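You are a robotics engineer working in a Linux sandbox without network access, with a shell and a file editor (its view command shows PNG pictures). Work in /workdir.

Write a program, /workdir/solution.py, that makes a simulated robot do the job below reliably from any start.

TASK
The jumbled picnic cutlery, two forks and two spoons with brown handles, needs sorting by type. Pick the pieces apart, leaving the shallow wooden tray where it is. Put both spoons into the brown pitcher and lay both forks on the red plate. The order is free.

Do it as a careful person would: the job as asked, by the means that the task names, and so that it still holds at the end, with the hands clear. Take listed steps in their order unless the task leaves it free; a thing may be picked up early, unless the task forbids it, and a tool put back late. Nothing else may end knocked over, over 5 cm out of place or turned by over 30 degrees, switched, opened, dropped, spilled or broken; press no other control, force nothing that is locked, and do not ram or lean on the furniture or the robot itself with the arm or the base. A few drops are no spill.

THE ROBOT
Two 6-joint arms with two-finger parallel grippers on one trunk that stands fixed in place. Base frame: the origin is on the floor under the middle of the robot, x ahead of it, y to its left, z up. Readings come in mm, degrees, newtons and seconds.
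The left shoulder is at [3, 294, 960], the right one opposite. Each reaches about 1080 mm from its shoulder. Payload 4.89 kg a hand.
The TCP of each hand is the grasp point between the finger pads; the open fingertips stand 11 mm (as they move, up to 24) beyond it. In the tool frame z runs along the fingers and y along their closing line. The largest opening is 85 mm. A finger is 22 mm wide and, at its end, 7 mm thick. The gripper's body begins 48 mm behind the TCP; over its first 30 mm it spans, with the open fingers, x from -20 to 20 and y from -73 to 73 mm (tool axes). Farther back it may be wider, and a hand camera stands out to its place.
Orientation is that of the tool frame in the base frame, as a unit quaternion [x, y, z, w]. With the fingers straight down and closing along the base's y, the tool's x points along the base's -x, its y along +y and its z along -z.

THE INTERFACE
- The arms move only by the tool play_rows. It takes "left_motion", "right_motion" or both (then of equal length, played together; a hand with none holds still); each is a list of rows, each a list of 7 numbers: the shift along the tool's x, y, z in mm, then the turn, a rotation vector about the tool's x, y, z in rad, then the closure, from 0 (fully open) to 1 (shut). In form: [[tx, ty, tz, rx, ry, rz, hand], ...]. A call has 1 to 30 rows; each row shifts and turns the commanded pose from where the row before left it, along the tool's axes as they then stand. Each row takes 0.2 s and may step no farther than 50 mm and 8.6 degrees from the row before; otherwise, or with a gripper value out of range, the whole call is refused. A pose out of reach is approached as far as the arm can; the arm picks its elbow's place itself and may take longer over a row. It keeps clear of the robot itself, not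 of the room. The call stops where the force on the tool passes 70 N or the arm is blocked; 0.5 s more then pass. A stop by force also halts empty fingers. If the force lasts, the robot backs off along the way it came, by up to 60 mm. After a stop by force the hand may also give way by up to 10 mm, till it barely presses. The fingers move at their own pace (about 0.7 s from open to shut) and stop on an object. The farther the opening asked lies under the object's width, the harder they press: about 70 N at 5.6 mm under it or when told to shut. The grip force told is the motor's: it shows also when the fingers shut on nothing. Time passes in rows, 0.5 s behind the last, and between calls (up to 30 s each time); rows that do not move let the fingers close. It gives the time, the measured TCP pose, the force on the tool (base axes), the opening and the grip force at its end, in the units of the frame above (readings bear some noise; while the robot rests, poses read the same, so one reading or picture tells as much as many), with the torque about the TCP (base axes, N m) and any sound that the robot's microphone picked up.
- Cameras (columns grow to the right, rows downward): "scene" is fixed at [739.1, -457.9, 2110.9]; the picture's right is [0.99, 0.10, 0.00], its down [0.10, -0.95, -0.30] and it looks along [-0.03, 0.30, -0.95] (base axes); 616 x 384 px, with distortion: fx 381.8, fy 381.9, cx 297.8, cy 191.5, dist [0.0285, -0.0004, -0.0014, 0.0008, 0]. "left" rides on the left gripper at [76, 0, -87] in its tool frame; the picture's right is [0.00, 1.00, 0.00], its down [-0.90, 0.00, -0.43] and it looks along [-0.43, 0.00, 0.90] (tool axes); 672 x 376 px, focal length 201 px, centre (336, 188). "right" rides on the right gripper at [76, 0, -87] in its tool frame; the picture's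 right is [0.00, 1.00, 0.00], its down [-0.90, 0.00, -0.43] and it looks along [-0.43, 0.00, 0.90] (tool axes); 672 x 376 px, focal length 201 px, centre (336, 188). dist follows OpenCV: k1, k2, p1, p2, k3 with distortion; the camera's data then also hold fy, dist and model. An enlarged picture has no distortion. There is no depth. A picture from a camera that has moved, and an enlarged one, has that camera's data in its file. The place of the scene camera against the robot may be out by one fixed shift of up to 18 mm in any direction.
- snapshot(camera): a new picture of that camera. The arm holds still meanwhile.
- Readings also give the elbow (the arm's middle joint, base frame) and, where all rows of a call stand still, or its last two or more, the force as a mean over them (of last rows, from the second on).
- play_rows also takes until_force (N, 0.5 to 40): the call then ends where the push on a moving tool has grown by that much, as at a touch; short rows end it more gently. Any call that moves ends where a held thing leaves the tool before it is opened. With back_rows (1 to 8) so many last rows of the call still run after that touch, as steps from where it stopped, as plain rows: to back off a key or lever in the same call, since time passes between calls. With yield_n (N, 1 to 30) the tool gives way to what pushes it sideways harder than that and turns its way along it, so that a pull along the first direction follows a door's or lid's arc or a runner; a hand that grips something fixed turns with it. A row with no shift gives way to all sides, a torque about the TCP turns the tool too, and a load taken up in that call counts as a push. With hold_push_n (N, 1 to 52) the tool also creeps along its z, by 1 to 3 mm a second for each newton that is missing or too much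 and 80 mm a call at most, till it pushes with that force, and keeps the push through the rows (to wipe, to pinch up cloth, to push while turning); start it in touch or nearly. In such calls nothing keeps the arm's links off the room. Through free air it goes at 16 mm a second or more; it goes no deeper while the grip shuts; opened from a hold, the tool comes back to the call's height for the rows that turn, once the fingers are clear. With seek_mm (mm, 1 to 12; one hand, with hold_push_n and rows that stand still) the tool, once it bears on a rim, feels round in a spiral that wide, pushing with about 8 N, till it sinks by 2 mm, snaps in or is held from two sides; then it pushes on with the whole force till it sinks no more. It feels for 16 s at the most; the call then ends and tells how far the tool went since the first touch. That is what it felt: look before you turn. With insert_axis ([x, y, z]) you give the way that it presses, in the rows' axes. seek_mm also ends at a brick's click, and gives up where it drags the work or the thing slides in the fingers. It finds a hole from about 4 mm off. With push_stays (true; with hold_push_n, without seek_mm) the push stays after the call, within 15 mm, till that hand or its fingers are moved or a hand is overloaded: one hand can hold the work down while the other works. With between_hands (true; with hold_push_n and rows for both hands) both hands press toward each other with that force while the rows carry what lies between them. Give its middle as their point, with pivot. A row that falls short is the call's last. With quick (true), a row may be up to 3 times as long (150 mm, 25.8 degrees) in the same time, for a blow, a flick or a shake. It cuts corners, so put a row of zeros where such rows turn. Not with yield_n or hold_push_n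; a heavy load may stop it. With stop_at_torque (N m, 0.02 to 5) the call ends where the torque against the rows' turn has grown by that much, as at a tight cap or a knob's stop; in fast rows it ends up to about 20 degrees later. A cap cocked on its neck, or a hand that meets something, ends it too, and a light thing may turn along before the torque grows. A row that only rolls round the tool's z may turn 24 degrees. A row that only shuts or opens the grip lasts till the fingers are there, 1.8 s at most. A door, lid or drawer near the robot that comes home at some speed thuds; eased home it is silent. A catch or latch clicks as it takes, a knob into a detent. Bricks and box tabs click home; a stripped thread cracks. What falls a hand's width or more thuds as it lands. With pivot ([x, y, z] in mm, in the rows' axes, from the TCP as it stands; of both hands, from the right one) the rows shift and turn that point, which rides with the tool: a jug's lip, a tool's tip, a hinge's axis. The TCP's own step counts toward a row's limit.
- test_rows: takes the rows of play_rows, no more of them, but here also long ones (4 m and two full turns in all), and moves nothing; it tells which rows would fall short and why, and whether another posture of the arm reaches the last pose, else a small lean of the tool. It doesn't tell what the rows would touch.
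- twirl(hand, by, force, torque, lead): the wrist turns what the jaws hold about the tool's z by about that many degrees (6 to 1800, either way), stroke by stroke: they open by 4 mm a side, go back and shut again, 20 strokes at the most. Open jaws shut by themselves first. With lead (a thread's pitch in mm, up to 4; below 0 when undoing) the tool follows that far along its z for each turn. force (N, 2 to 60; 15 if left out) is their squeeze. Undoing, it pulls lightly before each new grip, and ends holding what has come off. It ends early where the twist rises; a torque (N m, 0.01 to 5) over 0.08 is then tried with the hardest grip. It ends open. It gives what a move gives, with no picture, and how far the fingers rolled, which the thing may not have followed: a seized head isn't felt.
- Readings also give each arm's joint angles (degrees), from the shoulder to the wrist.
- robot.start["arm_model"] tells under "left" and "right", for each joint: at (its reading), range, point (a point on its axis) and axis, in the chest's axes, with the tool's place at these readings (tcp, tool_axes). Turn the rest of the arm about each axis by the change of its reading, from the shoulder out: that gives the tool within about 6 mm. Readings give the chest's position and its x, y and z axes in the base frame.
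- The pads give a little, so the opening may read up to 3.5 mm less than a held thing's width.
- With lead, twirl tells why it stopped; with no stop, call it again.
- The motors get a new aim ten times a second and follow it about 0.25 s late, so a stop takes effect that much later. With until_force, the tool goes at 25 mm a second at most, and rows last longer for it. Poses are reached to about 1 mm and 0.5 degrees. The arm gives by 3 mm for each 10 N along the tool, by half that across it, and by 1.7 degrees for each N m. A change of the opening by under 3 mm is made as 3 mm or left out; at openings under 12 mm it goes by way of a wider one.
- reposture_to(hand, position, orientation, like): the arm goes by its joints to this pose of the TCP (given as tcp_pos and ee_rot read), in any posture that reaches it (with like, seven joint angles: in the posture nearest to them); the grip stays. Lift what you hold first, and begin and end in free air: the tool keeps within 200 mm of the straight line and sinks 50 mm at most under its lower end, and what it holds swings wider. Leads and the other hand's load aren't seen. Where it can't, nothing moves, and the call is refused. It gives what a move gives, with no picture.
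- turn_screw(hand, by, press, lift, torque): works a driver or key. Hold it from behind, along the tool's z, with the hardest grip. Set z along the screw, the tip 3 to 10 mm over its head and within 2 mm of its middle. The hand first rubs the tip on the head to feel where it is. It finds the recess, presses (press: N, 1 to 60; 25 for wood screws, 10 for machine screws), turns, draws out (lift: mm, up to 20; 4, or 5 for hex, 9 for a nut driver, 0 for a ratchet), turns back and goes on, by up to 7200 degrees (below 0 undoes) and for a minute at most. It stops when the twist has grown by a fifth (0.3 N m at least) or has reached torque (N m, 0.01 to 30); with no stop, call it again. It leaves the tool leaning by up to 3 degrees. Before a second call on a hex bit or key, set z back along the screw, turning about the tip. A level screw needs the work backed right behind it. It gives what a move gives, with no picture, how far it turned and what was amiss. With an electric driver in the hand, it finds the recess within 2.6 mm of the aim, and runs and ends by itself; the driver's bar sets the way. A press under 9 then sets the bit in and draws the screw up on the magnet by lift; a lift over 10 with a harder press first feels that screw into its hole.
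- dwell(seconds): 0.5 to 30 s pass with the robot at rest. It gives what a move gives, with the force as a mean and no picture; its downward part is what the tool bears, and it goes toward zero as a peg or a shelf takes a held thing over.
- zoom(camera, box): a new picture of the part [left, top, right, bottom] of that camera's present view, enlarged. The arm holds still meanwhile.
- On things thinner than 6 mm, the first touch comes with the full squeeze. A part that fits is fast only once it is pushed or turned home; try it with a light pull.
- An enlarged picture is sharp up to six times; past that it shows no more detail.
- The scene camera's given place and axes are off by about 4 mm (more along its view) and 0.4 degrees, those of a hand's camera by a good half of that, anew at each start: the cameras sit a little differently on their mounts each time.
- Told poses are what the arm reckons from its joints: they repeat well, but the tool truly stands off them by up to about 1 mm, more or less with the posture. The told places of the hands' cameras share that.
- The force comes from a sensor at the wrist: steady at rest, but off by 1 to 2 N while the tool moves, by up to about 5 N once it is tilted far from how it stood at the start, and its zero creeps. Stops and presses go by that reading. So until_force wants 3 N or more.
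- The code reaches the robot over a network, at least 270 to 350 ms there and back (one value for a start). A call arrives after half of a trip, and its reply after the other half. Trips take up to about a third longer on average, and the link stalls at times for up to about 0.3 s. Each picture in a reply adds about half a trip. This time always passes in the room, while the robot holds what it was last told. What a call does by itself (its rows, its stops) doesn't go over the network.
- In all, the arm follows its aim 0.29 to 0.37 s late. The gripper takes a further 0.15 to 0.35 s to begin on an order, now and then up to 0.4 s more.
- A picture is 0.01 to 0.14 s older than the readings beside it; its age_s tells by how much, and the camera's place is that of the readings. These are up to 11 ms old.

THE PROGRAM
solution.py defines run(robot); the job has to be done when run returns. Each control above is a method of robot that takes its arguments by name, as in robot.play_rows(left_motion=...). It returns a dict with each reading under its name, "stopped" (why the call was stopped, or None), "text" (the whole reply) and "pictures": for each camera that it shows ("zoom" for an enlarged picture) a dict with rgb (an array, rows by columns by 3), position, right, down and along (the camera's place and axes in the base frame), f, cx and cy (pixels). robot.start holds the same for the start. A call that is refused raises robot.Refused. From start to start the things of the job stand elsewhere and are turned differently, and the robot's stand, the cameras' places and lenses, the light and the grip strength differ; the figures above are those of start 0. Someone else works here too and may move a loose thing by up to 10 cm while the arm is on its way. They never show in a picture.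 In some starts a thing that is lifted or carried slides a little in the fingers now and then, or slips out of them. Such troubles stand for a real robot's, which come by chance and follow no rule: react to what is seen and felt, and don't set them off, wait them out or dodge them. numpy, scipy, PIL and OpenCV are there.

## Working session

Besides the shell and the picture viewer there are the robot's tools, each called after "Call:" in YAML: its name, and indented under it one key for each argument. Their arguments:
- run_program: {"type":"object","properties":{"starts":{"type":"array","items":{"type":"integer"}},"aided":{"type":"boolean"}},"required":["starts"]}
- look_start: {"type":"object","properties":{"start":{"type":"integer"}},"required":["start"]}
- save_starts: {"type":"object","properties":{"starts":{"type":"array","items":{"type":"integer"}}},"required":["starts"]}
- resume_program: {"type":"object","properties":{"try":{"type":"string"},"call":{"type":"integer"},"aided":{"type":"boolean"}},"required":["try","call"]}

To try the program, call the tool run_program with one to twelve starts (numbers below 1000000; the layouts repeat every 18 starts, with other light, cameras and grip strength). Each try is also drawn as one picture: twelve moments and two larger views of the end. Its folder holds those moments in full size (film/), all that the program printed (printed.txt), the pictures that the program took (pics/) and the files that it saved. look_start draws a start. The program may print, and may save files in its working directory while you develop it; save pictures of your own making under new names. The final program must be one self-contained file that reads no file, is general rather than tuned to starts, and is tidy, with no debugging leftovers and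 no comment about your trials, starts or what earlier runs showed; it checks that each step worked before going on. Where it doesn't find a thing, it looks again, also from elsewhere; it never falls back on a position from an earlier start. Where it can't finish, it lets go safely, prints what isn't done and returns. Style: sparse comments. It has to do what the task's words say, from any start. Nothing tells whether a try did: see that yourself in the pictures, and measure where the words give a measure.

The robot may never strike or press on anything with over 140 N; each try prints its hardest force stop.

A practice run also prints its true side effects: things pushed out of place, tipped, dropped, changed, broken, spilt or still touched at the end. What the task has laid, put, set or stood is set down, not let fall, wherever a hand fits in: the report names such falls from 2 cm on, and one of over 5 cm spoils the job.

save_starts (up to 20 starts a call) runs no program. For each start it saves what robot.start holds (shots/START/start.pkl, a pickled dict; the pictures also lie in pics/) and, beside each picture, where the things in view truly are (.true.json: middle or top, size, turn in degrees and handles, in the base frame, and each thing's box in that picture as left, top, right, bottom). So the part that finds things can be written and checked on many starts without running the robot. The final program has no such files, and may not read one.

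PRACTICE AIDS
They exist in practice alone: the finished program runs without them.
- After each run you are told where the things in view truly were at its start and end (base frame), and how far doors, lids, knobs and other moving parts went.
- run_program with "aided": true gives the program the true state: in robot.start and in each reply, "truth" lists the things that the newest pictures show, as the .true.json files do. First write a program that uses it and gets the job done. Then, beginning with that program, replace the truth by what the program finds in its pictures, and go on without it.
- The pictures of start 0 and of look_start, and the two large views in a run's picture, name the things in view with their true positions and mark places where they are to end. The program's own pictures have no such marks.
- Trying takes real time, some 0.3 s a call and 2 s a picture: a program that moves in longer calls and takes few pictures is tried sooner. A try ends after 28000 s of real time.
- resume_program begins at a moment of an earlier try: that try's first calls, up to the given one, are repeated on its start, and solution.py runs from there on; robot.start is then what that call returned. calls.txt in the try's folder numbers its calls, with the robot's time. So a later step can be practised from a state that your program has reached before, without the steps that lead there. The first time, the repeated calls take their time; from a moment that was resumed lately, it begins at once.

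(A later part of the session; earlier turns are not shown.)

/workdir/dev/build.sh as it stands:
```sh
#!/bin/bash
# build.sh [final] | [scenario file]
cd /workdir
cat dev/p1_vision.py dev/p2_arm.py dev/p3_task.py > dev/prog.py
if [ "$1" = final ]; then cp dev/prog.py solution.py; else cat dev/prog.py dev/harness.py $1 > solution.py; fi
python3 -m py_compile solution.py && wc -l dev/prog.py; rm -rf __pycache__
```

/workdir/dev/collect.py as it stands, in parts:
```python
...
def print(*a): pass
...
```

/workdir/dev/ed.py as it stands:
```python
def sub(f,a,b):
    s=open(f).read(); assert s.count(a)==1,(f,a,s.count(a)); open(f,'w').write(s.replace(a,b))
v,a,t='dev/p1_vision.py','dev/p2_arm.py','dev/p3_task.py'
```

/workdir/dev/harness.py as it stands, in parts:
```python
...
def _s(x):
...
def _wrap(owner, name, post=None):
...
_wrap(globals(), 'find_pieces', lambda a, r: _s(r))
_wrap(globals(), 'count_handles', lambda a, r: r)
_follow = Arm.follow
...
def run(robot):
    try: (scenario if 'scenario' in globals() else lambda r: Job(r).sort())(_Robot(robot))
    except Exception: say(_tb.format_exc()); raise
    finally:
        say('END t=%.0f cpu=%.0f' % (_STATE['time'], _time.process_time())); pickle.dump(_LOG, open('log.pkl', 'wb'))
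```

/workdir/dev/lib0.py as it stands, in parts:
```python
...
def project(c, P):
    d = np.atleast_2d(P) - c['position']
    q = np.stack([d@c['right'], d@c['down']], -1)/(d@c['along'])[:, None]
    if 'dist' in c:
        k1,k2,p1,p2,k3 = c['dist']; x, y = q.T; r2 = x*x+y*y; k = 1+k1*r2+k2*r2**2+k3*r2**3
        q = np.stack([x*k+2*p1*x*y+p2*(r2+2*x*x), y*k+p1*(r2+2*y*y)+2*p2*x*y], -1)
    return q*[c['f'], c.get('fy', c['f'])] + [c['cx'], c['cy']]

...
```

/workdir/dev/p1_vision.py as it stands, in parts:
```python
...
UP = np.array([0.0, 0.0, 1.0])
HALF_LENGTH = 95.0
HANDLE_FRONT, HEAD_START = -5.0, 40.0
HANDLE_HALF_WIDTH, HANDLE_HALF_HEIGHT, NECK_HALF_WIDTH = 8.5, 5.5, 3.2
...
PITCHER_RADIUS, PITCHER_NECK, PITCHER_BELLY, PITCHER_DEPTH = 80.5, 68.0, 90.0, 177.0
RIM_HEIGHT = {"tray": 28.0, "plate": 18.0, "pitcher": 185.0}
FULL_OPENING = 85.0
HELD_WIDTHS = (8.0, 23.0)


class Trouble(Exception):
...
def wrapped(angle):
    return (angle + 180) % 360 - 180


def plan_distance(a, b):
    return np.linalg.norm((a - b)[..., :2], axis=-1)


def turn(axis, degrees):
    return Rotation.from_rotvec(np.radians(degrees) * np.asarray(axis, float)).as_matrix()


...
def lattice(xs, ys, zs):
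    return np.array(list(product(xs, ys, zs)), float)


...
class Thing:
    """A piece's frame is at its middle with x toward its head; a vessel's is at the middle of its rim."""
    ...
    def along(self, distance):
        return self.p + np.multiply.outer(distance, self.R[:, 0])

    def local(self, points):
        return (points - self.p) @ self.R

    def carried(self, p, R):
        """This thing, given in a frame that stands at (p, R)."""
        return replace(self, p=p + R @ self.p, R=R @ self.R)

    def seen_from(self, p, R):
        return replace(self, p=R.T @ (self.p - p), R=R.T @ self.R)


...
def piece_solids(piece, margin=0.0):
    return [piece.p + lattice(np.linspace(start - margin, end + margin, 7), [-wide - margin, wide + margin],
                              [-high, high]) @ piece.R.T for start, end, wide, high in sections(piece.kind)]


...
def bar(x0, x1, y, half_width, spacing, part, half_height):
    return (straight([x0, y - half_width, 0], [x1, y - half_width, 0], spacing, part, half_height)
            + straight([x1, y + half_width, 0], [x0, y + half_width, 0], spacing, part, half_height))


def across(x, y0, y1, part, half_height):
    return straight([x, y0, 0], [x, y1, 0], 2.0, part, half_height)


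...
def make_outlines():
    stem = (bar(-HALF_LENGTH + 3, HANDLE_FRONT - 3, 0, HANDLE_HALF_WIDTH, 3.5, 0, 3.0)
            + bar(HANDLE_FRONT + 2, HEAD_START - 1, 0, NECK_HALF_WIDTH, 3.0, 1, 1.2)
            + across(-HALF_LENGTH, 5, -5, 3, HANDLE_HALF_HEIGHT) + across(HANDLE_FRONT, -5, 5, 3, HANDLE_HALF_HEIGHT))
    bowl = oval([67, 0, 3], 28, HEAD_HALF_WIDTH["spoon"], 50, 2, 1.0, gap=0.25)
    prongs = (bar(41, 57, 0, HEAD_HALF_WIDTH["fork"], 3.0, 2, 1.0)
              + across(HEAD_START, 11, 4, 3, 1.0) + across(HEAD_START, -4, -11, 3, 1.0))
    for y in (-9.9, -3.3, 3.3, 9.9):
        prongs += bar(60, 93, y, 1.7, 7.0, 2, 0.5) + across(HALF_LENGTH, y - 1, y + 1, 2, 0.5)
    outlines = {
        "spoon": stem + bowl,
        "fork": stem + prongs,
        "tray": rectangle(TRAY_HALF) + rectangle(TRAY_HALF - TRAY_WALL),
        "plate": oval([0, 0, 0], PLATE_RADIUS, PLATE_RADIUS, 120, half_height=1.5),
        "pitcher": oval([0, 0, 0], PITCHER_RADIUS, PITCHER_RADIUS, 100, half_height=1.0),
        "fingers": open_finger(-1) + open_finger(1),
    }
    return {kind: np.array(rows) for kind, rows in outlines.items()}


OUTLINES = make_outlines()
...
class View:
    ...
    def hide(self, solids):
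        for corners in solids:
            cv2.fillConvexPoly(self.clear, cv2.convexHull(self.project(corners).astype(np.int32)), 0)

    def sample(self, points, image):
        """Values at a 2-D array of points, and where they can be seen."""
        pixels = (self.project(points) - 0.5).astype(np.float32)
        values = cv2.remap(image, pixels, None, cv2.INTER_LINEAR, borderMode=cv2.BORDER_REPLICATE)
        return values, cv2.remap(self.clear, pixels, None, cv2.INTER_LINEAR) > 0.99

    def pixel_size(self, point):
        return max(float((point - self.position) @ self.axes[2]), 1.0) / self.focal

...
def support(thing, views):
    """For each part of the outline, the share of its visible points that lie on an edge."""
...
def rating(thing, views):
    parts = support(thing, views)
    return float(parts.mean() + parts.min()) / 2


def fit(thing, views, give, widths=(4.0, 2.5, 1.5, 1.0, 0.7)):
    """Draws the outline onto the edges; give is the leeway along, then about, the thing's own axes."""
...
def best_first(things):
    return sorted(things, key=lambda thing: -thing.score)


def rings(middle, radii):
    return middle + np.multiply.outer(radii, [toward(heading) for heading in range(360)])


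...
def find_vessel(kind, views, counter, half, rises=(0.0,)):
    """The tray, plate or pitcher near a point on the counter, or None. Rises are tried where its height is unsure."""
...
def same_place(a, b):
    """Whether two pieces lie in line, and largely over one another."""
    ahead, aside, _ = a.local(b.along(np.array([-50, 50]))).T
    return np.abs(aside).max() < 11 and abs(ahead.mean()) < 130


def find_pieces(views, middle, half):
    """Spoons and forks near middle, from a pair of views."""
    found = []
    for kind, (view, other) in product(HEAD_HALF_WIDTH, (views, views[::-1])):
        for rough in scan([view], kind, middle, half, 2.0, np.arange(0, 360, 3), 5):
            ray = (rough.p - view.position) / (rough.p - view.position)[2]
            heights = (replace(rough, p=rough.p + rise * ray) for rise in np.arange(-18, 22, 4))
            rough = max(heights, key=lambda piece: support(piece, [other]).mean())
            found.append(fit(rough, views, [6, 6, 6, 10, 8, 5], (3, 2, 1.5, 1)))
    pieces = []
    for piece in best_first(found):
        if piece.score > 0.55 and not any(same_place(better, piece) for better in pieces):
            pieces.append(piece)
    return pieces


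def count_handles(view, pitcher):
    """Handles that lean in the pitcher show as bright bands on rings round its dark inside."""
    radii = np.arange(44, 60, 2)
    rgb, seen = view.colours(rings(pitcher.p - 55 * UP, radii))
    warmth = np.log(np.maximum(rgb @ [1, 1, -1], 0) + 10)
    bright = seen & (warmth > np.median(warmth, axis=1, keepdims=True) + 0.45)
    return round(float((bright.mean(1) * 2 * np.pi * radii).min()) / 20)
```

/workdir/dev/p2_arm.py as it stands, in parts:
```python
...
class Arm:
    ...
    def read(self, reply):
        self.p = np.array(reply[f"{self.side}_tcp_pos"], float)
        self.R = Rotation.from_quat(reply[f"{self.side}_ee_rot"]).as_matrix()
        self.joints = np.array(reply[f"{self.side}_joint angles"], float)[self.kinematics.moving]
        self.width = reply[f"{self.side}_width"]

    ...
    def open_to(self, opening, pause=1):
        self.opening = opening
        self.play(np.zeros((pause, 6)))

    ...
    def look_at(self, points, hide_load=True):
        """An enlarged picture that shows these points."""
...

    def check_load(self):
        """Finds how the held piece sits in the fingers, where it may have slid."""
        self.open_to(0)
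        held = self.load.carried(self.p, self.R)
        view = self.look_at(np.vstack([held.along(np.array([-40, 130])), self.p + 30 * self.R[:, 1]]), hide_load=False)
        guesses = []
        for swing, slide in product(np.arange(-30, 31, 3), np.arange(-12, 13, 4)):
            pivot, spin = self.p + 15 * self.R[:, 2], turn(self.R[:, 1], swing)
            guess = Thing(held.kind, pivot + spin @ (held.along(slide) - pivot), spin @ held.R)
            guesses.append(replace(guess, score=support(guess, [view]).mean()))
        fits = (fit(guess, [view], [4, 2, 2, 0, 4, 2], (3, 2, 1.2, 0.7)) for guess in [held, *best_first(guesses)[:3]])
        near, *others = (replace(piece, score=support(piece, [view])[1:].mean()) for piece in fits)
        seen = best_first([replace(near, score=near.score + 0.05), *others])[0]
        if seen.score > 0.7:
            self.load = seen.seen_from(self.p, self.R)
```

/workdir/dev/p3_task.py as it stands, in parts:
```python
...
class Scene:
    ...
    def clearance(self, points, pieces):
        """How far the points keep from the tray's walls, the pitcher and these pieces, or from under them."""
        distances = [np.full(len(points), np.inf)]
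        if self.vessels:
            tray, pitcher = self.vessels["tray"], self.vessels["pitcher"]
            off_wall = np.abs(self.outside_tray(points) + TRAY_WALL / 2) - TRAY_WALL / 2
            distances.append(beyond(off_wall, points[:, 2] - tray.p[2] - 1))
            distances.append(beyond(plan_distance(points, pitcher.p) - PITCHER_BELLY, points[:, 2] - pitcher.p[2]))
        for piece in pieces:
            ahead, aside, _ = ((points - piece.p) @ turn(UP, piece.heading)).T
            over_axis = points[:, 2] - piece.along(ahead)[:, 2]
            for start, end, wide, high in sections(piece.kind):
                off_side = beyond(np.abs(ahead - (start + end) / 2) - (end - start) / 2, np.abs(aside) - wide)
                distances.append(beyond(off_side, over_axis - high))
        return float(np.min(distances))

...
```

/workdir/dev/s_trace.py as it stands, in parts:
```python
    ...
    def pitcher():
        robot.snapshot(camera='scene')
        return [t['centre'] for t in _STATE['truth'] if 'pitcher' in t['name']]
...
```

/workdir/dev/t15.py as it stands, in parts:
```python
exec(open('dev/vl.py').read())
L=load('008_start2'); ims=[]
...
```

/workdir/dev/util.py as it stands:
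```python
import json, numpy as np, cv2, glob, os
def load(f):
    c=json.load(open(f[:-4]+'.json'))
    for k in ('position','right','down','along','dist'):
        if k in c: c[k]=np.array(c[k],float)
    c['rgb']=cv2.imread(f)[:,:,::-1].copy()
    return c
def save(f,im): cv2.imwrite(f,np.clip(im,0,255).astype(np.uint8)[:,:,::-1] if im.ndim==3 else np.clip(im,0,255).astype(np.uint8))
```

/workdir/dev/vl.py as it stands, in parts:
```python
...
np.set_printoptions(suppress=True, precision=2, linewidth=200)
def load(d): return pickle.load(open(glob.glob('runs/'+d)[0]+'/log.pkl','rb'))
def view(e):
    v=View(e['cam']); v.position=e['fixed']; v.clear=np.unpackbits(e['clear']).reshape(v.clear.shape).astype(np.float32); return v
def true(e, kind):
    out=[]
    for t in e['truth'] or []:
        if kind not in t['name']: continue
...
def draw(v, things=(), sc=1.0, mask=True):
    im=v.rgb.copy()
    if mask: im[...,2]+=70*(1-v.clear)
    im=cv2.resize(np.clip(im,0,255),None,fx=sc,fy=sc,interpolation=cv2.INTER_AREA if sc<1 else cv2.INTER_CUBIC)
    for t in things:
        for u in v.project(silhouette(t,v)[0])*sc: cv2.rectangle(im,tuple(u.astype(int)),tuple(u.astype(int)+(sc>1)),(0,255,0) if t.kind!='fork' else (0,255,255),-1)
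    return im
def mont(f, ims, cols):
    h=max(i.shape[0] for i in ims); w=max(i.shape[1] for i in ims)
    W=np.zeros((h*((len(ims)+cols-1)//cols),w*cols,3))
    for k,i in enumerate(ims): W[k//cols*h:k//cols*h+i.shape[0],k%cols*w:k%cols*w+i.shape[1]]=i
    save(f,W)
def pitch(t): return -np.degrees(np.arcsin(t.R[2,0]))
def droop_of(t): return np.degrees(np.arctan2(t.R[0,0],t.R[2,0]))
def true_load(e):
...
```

```bash
cd /workdir && python3 - <<'EOF'
exec(open('dev/ed.py').read())
h='dev/harness.py'
sub(h,"; pickle.dump(_LOG, open('log.pkl', 'wb'))","""
        for e in _LOG: e['cam']['rgb'] = cv2.imencode('.png', np.asarray(e['cam']['rgb'], np.uint8))[1]
        for i in range(0, len(_LOG), 50): pickle.dump(_LOG[i:i+50], open('log%02d.pkl' % (i//50), 'wb'))""")
sub('dev/vl.py',"def load(d): return pickle.load(open(glob.glob('runs/'+d)[0]+'/log.pkl','rb'))","""def load(d):
    L=[e for f in sorted(glob.glob('runs/'+d+'/log*.pkl')) for e in pickle.load(open(f,'rb'))]
    for e in L:
        if e['cam']['rgb'].ndim<3: e['cam']['rgb']=cv2.imdecode(e['cam']['rgb'],1)
    return L
def tries(*pats): return [d[5:] for p in pats for d in sorted(glob.glob('runs/'+p)) if glob.glob(d+'/log*.pkl')]""")
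EOF
for d in runs/010_*; do z=$(grep -m1 'find_vessel plate' $d/out.txt | sed 's/.*err//'); echo $d $(grep -m3 find_vessel $d/out.txt | sed 's/.*[a-z]\[\(.*\)\] h.*/\1/' | awk '{printf "%s ", $3 - (NR==1?185:NR==2?18:28)}') "plate err $z" $(grep -o 'counter [0-9.]*' $d/out.txt | head -5 | cut -d' ' -f2); done
cat > dev/t29.py <<'EOF'
exec(open('dev/vl.py').read())
# mean rectified picture of each piece from close views
for kind in ('spoon','fork'):
    ims=[]
    for d in tries('008*','010*'):
        L=load(d); print(d,[t['foot_top_z'] for t in L[0]['truth'] if 'plate' in t['name']],[t['size'] for t in L[2]['truth'] if t['name']==kind])
EOF
python3 dev/t29.py
```

```text
runs/010_start0 891.9 888.7 890.3 plate err [ 4. -2.  4.] 890.7 891.8 890.7 892.7 892.2
runs/010_start1 901.2 899.9 900.5 plate err [1. 2. 8.] 898.9 899.3 899.9 898.7 897.5
runs/010_start11 889.3 890.5 889.9 plate err [-0. -1.  7.] 890.0 889.6 890.3 890.4
runs/010_start13 896.2 899.8 898 plate err [-3.  1.  8.] 897.4 897.4 897.2 897.2
runs/010_start14 881.9 882.5 882.2 plate err [-2.  2.  7.] 882.0 882.5 882.2 882.4
runs/010_start15 878.1 880.5 879.3 plate err [ 3. -0.  6.] 881.4 881.3 881.3 881.3
runs/010_start16 883.8 886.2 885 plate err [-3.  1.  8.] 884.3 883.0 884.2 883.5
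runs/010_start17 888.3 892 890.1 plate err [-4.  2. 10.] 889.8 888.3 889.4 888.2
runs/010_start4 885.9 883.9 884.9 plate err [-1.  4.  7.] 883.8 882.4 883.2 883.4
runs/010_start6 892.2 891 891.6 plate err [3. 1. 4.] 892.5 891.8 892.2 892.4 893.2
runs/010_start7 885.5 887.9 886.7 plate err [-1. -3.  4.] 888.2 889.5 889.6 889.5 889.2
runs/010_start9 878.3 881.4 879.9 plate err [-2. -2.  7.] 880.9 880.6 880.8 880.7 881.0
008_start2 [[889.0, 911.0]] [[190.0, 34.0, 11.0], [190.0, 34.0, 11.0]]
010_start11 [[891.0, 913.0]] [[190.0, 34.0, 11.0], [190.0, 34.0, 11.0]]
010_start13 [[899.0, 921.0]] [[190.0, 34.0, 11.0], [190.0, 34.0, 11.0]]
010_start14 [[883.0, 905.0]] [[190.0, 34.0, 11.0], [190.0, 34.0, 11.0]]
010_start16 [[885.0, 907.0]] [[190.0, 34.0, 11.0], [190.0, 34.0, 11.0]]
010_start17 [[889.0, 911.0]] [[190.0, 34.0, 11.0], [190.0, 34.0, 11.0]]
010_start4 [[884.0, 906.0]] [[190.0, 34.0, 11.0], [190.0, 34.0, 11.0]]
008_start2 [[889.0, 911.0]] [[190.0, 24.0, 11.0], [190.0, 24.0, 11.0]]
010_start11 [[891.0, 913.0]] [[190.0, 24.0, 11.0], [190.0, 24.0, 11.0]]
010_start13 [[899.0, 921.0]] [[190.0, 24.0, 11.0], [190.0, 24.0, 11.0]]
010_start14 [[883.0, 905.0]] [[190.0, 24.0, 11.0], [190.0, 24.0, 11.0]]
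010_start16 [[885.0, 907.0]] [[190.0, 24.0, 11.0], [190.0, 24.0, 11.0]]
010_start17 [[889.0, 911.0]] [[190.0, 24.0, 11.0], [190.0, 24.0, 11.0]]
010_start4 [[884.0, 906.0]] [[190.0, 24.0, 11.0], [190.0, 24.0, 11.0]]
```

```bash
cd /workdir && cat > dev/t30.py <<'EOF'
exec(open('dev/vl.py').read())
# mean rectified edge picture of pieces, poses held to the truth in z
acc={}
xs,ys=np.arange(-102,102,0.18),np.arange(-22,22,0.18)
G=np.stack(np.meshgrid(xs,ys,[0.]),-1)[:,:,0]
for d in tries('008*','010*'):
    L=load(d)
    for e in L:
        if e['cam']['f']<205: continue
        v=view(e); items=[]
        if e['load']:
            t=true_load(e)
            if t: items.append(('hand',t.carried(e['p'],e['R'])))
        elif e['tag'] in('pick','inspect'):
            sp=[t for t in true(e,'spoon') if abs(pitch(t))<8]
            for t in sp or true(e,'fork'): items.append((e['tag'],t))
        for g,t in items:
            f=fit(t,[v],[1.5,2,0.01,0.01,0.01,1.5],(2,1.2,0.7))
            tone,seen=v.sample(f.p+G@f.R.T,v.tone)
            gr=np.sqrt((cv2.Sobel(tone,cv2.CV_32F,1,0)**2+cv2.Sobel(tone,cv2.CV_32F,0,1)**2).sum(-1))*v.pixel_size(f.p)
            a=acc.setdefault((t.kind,g),[0,0]); a[0]=a[0]+np.minimum(gr,0.6)*seen; a[1]=a[1]+seen
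ims=[]
for (k,g),(a,n) in sorted(acc.items()):
    m=a/np.maximum(n,1); im=np.repeat((m/np.percentile(m,99.7)*255)[...,None],3,2).astype(np.float32).copy()
    for o in OUTLINES[k]: cv2.circle(im,(int((o[0]+102)/.18),int((o[1]+22)/.18)),1,(255,0,0),-1)
    for x in range(-100,101,10): cv2.line(im,(int((x+102)/.18),0),(int((x+102)/.18),8),(0,255,0))
    cv2.putText(im,k+' '+g,(5,25),0,0.6,(0,255,0)); ims.append(im)
mont('tmp.png',ims,1)
EOF
python3 dev/t30.py
```

```text
(no output)
```

View /workdir/tmp.png

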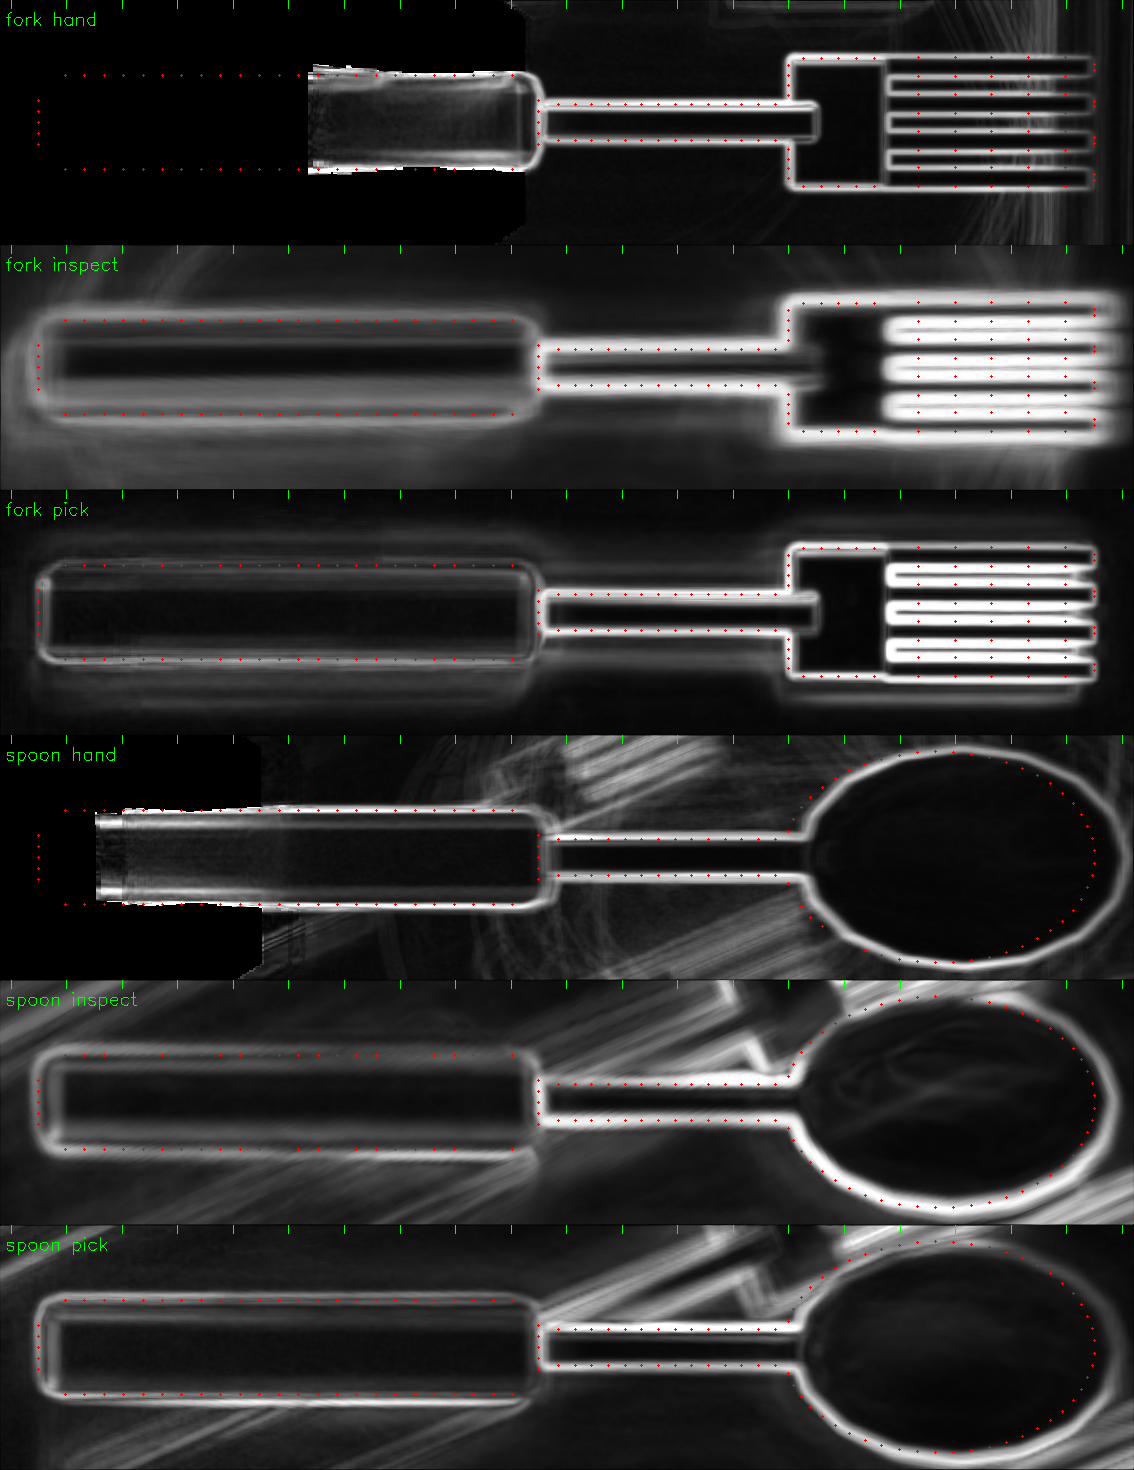

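```bash
cd /workdir && python3 - <<'EOF'
exec(open('dev/ed.py').read())
sub(v,'''+ across(-HALF_LENGTH, 5, -5, 3, HANDLE_HALF_HEIGHT) + across(HANDLE_FRONT, -5, 5, 3, HANDLE_HALF_HEIGHT))''','''+ across(-HALF_LENGTH, 5, -5, 3, 1.8) + across(HANDLE_FRONT, -5, 5, 3, 1.8))''')
sub(v,'''        prongs += bar(60, 93, y, 1.7, 7.0, 2, 0.5) + across(HALF_LENGTH, y - 1, y + 1, 2, 0.5)
''','''        prongs += bar(60, 93, y, 1.7, 7.0, 2, 0.5) + across(HALF_LENGTH - 0.5, y - 1, y + 1, 2, 0.5)
    for y in (-6.6, 0, 6.6):
        prongs += across(57.5, y - 1, y + 1, 2, 1.0)
''')
sub(v,'"tray": 28.0','"tray": 27.0')
sub(t,'points[:, 2] - tray.p[2] - 1)','points[:, 2] - tray.p[2] - 2)')
s=open(a).read(); i=s.index('    def check_load')
s=s[:i]+'''    def check_load(self):
        """Finds how the held piece sits in the fingers, where it may have slid."""
        self.open_to(0)
        held = self.load.carried(self.p, self.R)
        view = self.look_at(np.vstack([held.along(np.array([-40, 130])), self.p + 30 * self.R[:, 1]]), hide_load=False)
        self.load = find_held(held, view, self.p + self.R @ PAD_CORNER, self.R[:, 1]).seen_from(self.p, self.R)
'''
open(a,'w').write(s)
sub(v,'''HELD_WIDTHS = (8.0, 23.0)
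''','''HELD_WIDTHS = (8.0, 23.0)
PAD_CORNER = np.array([-4.0, 0.0, 19.0])
''')
sub(v,'''def count_handles(view, pitcher):''','''def find_held(held, view, pivot, axis):
    """A held piece, which may have slid and swung about this axis; as it was, if it can't be made out."""
    def scored(piece, bonus=0.0):
        return replace(piece, score=support(piece, [view]).mean() + bonus)

    def fitted(piece):
        return fit(piece, [view], [4, 2, 1, 0, 4, 2], (3, 2, 1.2, 0.7))

    spins = [turn(axis, swing) for swing in range(-30, 31, 3)]
    guesses = best_first(scored(Thing(held.kind, pivot + spin @ (held.along(slide) - pivot), spin @ held.R))
                         for spin, slide in product(spins, range(-12, 13, 3)))
    seen = best_first([scored(fitted(held), 0.03), *(scored(fitted(guess)) for guess in guesses[:4])])[0]
    return seen if support(seen, [view])[1:3].min() > 0.6 else held


def count_handles(view, pitcher):''')
EOF
dev/build.sh
cat > dev/t31.py <<'EOF'
exec(open('dev/vl.py').read())
rng=np.random.default_rng(0); E={}
for d in tries(*sys.argv[1:]):
    for i,e in enumerate(load(d)):
        if not e['load'] or e['cam']['f']<205 or e['tag'] not in ('','put_in_pitcher','lay_on_plate'): continue
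        t=true_load(e)
        if not t or droop_of(t)>90: continue
        v=view(e)
        for g in (0,1):
            sp=turn([0,1,0],g*rng.uniform(-14,14)); h=Thing(t.kind,PAD_CORNER+sp@(t.p+t.R@[g*rng.uniform(-6,6),0,g*rng.uniform(-4,4)]-PAD_CORNER),sp@t.R).carried(e['p'],e['R'])
            f=find_held(h,v,e['p']+e['R']@PAD_CORNER,e['R'][:,1]); rej=f is h; f=f.seen_from(e['p'],e['R'])
            err=[droop_of(f)-droop_of(t),*t.local(f.along(95))[[0,2]]-[95,0],t.local(f.along(-95))[2],rej]
            E.setdefault((t.kind,g),[]).append(err)
            if abs(err[0])>7 or rej: print(d,i,t.kind,g,np.round(err,1),f.score)
for k,x in sorted(E.items()): x=np.array(x,float); print(k,len(x),'droop tipx tipz rearz rej: mean',x.mean(0).round(1),'sd',x.std(0).round(1),'max',np.abs(x).max(0).round(1))
EOF
time python3 dev/t31.py '008*' '010*'
```

```text
1144 dev/prog.py
010_start16 6 spoon 1 [ 2.  -6.   7.6  0.9  1. ] 0.0
('fork', 0) 28 droop tipx tipz rearz rej: mean [ 0.2 -0.3  0.4 -0.3  0. ] sd [1.3 0.5 2.  2.3 0. ] max [4.7 1.9 7.4 8.  0. ]
('fork', 1) 28 droop tipx tipz rearz rej: mean [ 0.  -0.2 -0.  -0.2  0. ] sd [1.3 0.5 1.6 3.9 0. ] max [3.1 0.9 3.6 8.3 0. ]
('spoon', 0) 28 droop tipx tipz rearz rej: mean [-0.7  0.8 -0.9  1.3  0. ] sd [0.5 0.8 0.8 1.2 0. ] max [1.7 2.1 2.4 5.5 0. ]
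('spoon', 1) 28 droop tipx tipz rearz rej: mean [-0.5  0.8 -0.7  0.9  0. ] sd [1.4 2.7 2.  5.1 0.2] max [ 3.   6.   7.6 10.4  1. ]
real	0m14.079s
user	0m14.159s
sys	0m0.064s
```

```bash
cd /workdir && python3 - <<'EOF'
exec(open('dev/ed.py').read())
sub(v,'''    spins = [turn(axis, swing) for swing in range(-30, 31, 3)]
    guesses = best_first(scored(Thing(held.kind, pivot + spin @ (held.along(slide) - pivot), spin @ held.R))
                         for spin, slide in product(spins, range(-12, 13, 3)))
    seen = best_first([scored(fitted(held), 0.03), *(scored(fitted(guess)) for guess in guesses[:4])])[0]
''','''    near, spins = fitted(held), [turn(axis, swing) for swing in range(-30, 31, 3)]
    guesses = best_first(scored(Thing(held.kind, pivot + spin @ (near.along(slide) - pivot), spin @ near.R))
                         for spin, slide in product(spins, range(-12, 13, 3)))
    seen = best_first([scored(near, 0.03), *(scored(fitted(guess)) for guess in guesses[:4])])[0]
''')
sub(v,'''    pieces = []
    for piece in best_first(found):
        if piece.score > 0.55 and not any(same_place(better, piece) for better in pieces):
            pieces.append(piece)
    return pieces
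''','''    pieces, found = [], best_first(found)
    while found and found[0].score > 0.55:
        pieces.append(fit(found[0], views, [2, 2, 2, 3, 2, 2], (1.5, 1)))
        for view in views:
            view.hide(piece_solids(pieces[-1], margin=1))
        found = best_first(replace(piece, score=rating(piece, views))
                           for piece in found[1:] if not same_place(pieces[-1], piece))
    return pieces
''')
sub(v,'''    """Spoons and forks near middle, from a pair of views."""''','''    """Spoons and forks near middle, from a pair of views. Each one found is hidden in them from the rest."""''')
s=open(v).read(); i=s.index('def count_handles')
s=s[:i]+'''def find_leaning(view, pitcher):
    """The spoons that lean in the pitcher, whose handles show bright against its dark inside."""
    floor = pitcher.p - PITCHER_DEPTH * UP
    tips = floor + lattice(range(-64, 65, 8), range(-64, 65, 8), [0])
    tips, tops = tips[plan_distance(tips, floor) < PITCHER_NECK], rings(floor, [PITCHER_NECK])[0, ::3]
    axes = (tips[:, None] - tops).reshape(-1, 3) / (2 * HALF_LENGTH)
    axes[:, 2] = -np.sqrt(1 - (axes ** 2).sum(1))
    middles = np.repeat(tips, len(tops), axis=0) - HALF_LENGTH * axes
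    sides = np.cross(view.position - middles, axes)
    sides /= np.linalg.norm(sides, axis=1, keepdims=True)
    warmth = np.log(np.maximum(cv2.GaussianBlur(view.rgb, (0, 0), 1.5) @ np.float32([1, 1, -1]), 0) + 10)

    def stripe(ahead, aside):
        points = middles[:, None] + np.multiply.outer(axes, ahead).swapaxes(1, 2) + aside * sides[:, None]
        return view.sample(points, warmth)

    spoons, handle = [], np.linspace(5 - HALF_LENGTH, HANDLE_FRONT - 5, 9)
    while len(spoons) < 2:
        (left, seen_left), (right, seen_right) = (stripe(handle, aside) for aside in (-5, 5))
        beside = np.minimum(*(stripe(handle, aside)[0] for aside in (-13, 13)))
        ahead = np.maximum(*(stripe([HANDLE_FRONT + 12], aside)[0] for aside in (-7, 7)))
        bright = np.minimum(left, right)
        scores = (np.clip(bright - beside, 0, 0.6) * (seen_left & seen_right)).mean(1) / 0.6
        best = np.argmax(scores + 0.3 * np.clip(bright[:, -1] - ahead[:, 0], 0, 0.6))
        if scores[best] < 0.5:
            break
        R = np.column_stack([axes[best], sides[best], np.cross(axes[best], sides[best])])
        spoons.append(Thing("spoon", middles[best], R, scores[best]))
        view.hide(piece_solids(spoons[-1], margin=1)[:1])
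    return spoons
'''
open(v,'w').write(s)
sub('dev/harness.py',"_wrap(globals(), 'count_handles', lambda a, r: r)","_wrap(globals(), 'find_leaning', lambda a, r: _s(r))")
EOF
dev/build.sh
cat > dev/t32.py <<'EOF'
exec(open('dev/vl.py').read())
ims=[]
for d in tries(*sys.argv[1:]):
    for i,e in enumerate(load(d)):
        if e['tag'] not in('count_spoons','look_into_pitcher'): continue
        v=view(e); P=true(e,'pitcher')[0]; P=find_vessel('pitcher',[v],P.p-185*UP,(125,125)) or P
        t0=time.time(); S=find_leaning(v,P); T=[t for t in true(e,'spoon') if plan_distance(t.p,P.p)<80]
        print(d,i,len(T),len(S),'%.1fs'%(time.time()-t0),*['%.2f %s %.0f'%(s.score,(s.p-t.p).round(),wrapped(s.heading-t.heading)) for s in S for t in [min(T or S,key=lambda t:np.linalg.norm(t.p-s.p))]])
        v.rgb=(v.rgb/255)**0.6*255; im=draw(v,S,1,mask=False); u=v.project(P.p).astype(int); im=im[max(u[1]-150,0):u[1]+150,max(u[0]-150,0):u[0]+150]; ims.append(cv2.resize(im,(240,240)))
mont('tmp.png',ims[:30],5 if len(ims)<16 else 6)
EOF
python3 dev/t32.py '008*' '010*'
```

```text
1170 dev/prog.py
008_start2 10 1 1 0.1s 0.97 [-0. -0.  3.] 177
008_start2 19 2 2 0.1s 0.99 [ 3.  2. -1.] -174 0.93 [-0.  1.  3.] -179
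010_start11 10 1 2 0.1s 1.00 [-4. -0. -1.] -2 0.57 [-92.  15.   5.] 79
010_start11 29 2 2 0.1s 1.00 [-4. -1. -1.] -3 1.00 [-2. -2. -1.] 3
010_start13 18 2 2 0.1s 0.95 [ 1. -2. -2.] 5 0.96 [-63.  20.  15.] -73
010_start14 10 1 2 0.1s 1.00 [-2. -0. -0.] -1 0.55 [-87.  23.   6.] 70
010_start14 19 2 2 0.1s 1.00 [-3.  2. -0.] -6 1.00 [-3.  2.  0.] 1
010_start16 10 1 2 0.1s 1.00 [-3.  1. -1.] -4 0.52 [ -5. -21. -15.] -110
010_start16 29 2 2 0.1s 1.00 [-3.  1. -1.] -4 1.00 [-2. -0.  2.] 1
010_start17 10 1 1 0.1s 1.00 [-4. -3.  0.] 5
010_start17 29 2 2 0.1s 1.00 [-0. -1. -2.] -0 0.88 [-12.   4.  10.] -175
010_start4 10 1 2 0.1s 1.00 [-3.  2.  0.] 1 0.58 [-78.  47.   7.] 52
010_start4 29 2 2 0.1s 1.00 [-2.  1.  0.] 1 1.00 [1. 4. 5.] -176
```

View /workdir/tmp.png

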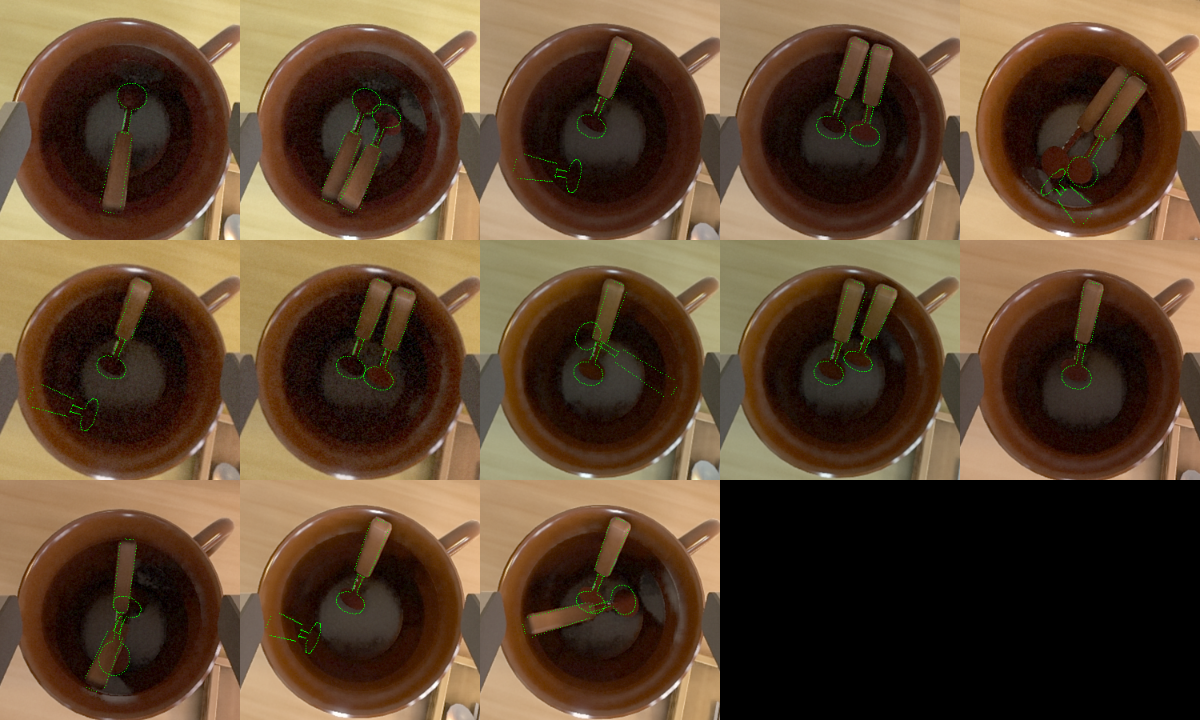

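```bash
cd /workdir && python3 - <<'EOF'
exec(open('dev/ed.py').read())
sub(v,'np.float32([1, 1, -1]), 0) + 10)','np.float32([1, 0.5, -1.3]), 0) + 12)')
sub(v,'if scores[best] < 0.5:','if scores[best] < 0.4:')
EOF
dev/build.sh; python3 dev/t32.py '008*' '010*'
```

```text
1170 dev/prog.py
008_start2 10 1 2 0.1s 1.00 [ 4. -0. -1.] 177 0.49 [ 36. -54.  25.] 19
008_start2 19 2 2 0.1s 0.97 [ 7. -0. -5.] -178 0.93 [ 0. -1.  3.] 176
010_start11 10 1 2 0.1s 1.00 [-4. -0. -1.] -2 0.50 [-92.  19.   6.] 74
010_start11 29 2 2 0.1s 1.00 [-4. -1. -1.] -3 1.00 [-2. -2. -1.] 3
010_start13 18 2 2 0.1s 0.94 [ 0.  1. -3.] -0 0.94 [ 0.  1. -0.] 1
010_start14 10 1 2 0.1s 1.00 [-2. -0. -0.] -1 0.53 [-87.  23.   6.] 70
010_start14 19 2 2 0.1s 1.00 [-3.  2. -0.] -6 1.00 [-3.  2.  0.] 1
010_start16 10 1 2 0.1s 1.00 [ 1. -1.  1.] 4 0.44 [-19.  44.   1.] 171
010_start16 29 2 2 0.1s 1.00 [ 1. -1.  1.] 4 1.00 [-2. -0.  2.] 1
010_start17 10 1 1 0.1s 0.99 [-4. -3.  0.] 5
010_start17 29 2 2 0.1s 1.00 [-0. -1. -2.] -0 0.90 [ 0. -2.  0.] 176
010_start4 10 1 2 0.1s 1.00 [-3.  0.  0.] -2 0.52 [-78.  47.   7.] 52
010_start4 29 2 2 0.1s 1.00 [-2.  1.  0.] 1 1.00 [-1.  1.  4.] 177
```

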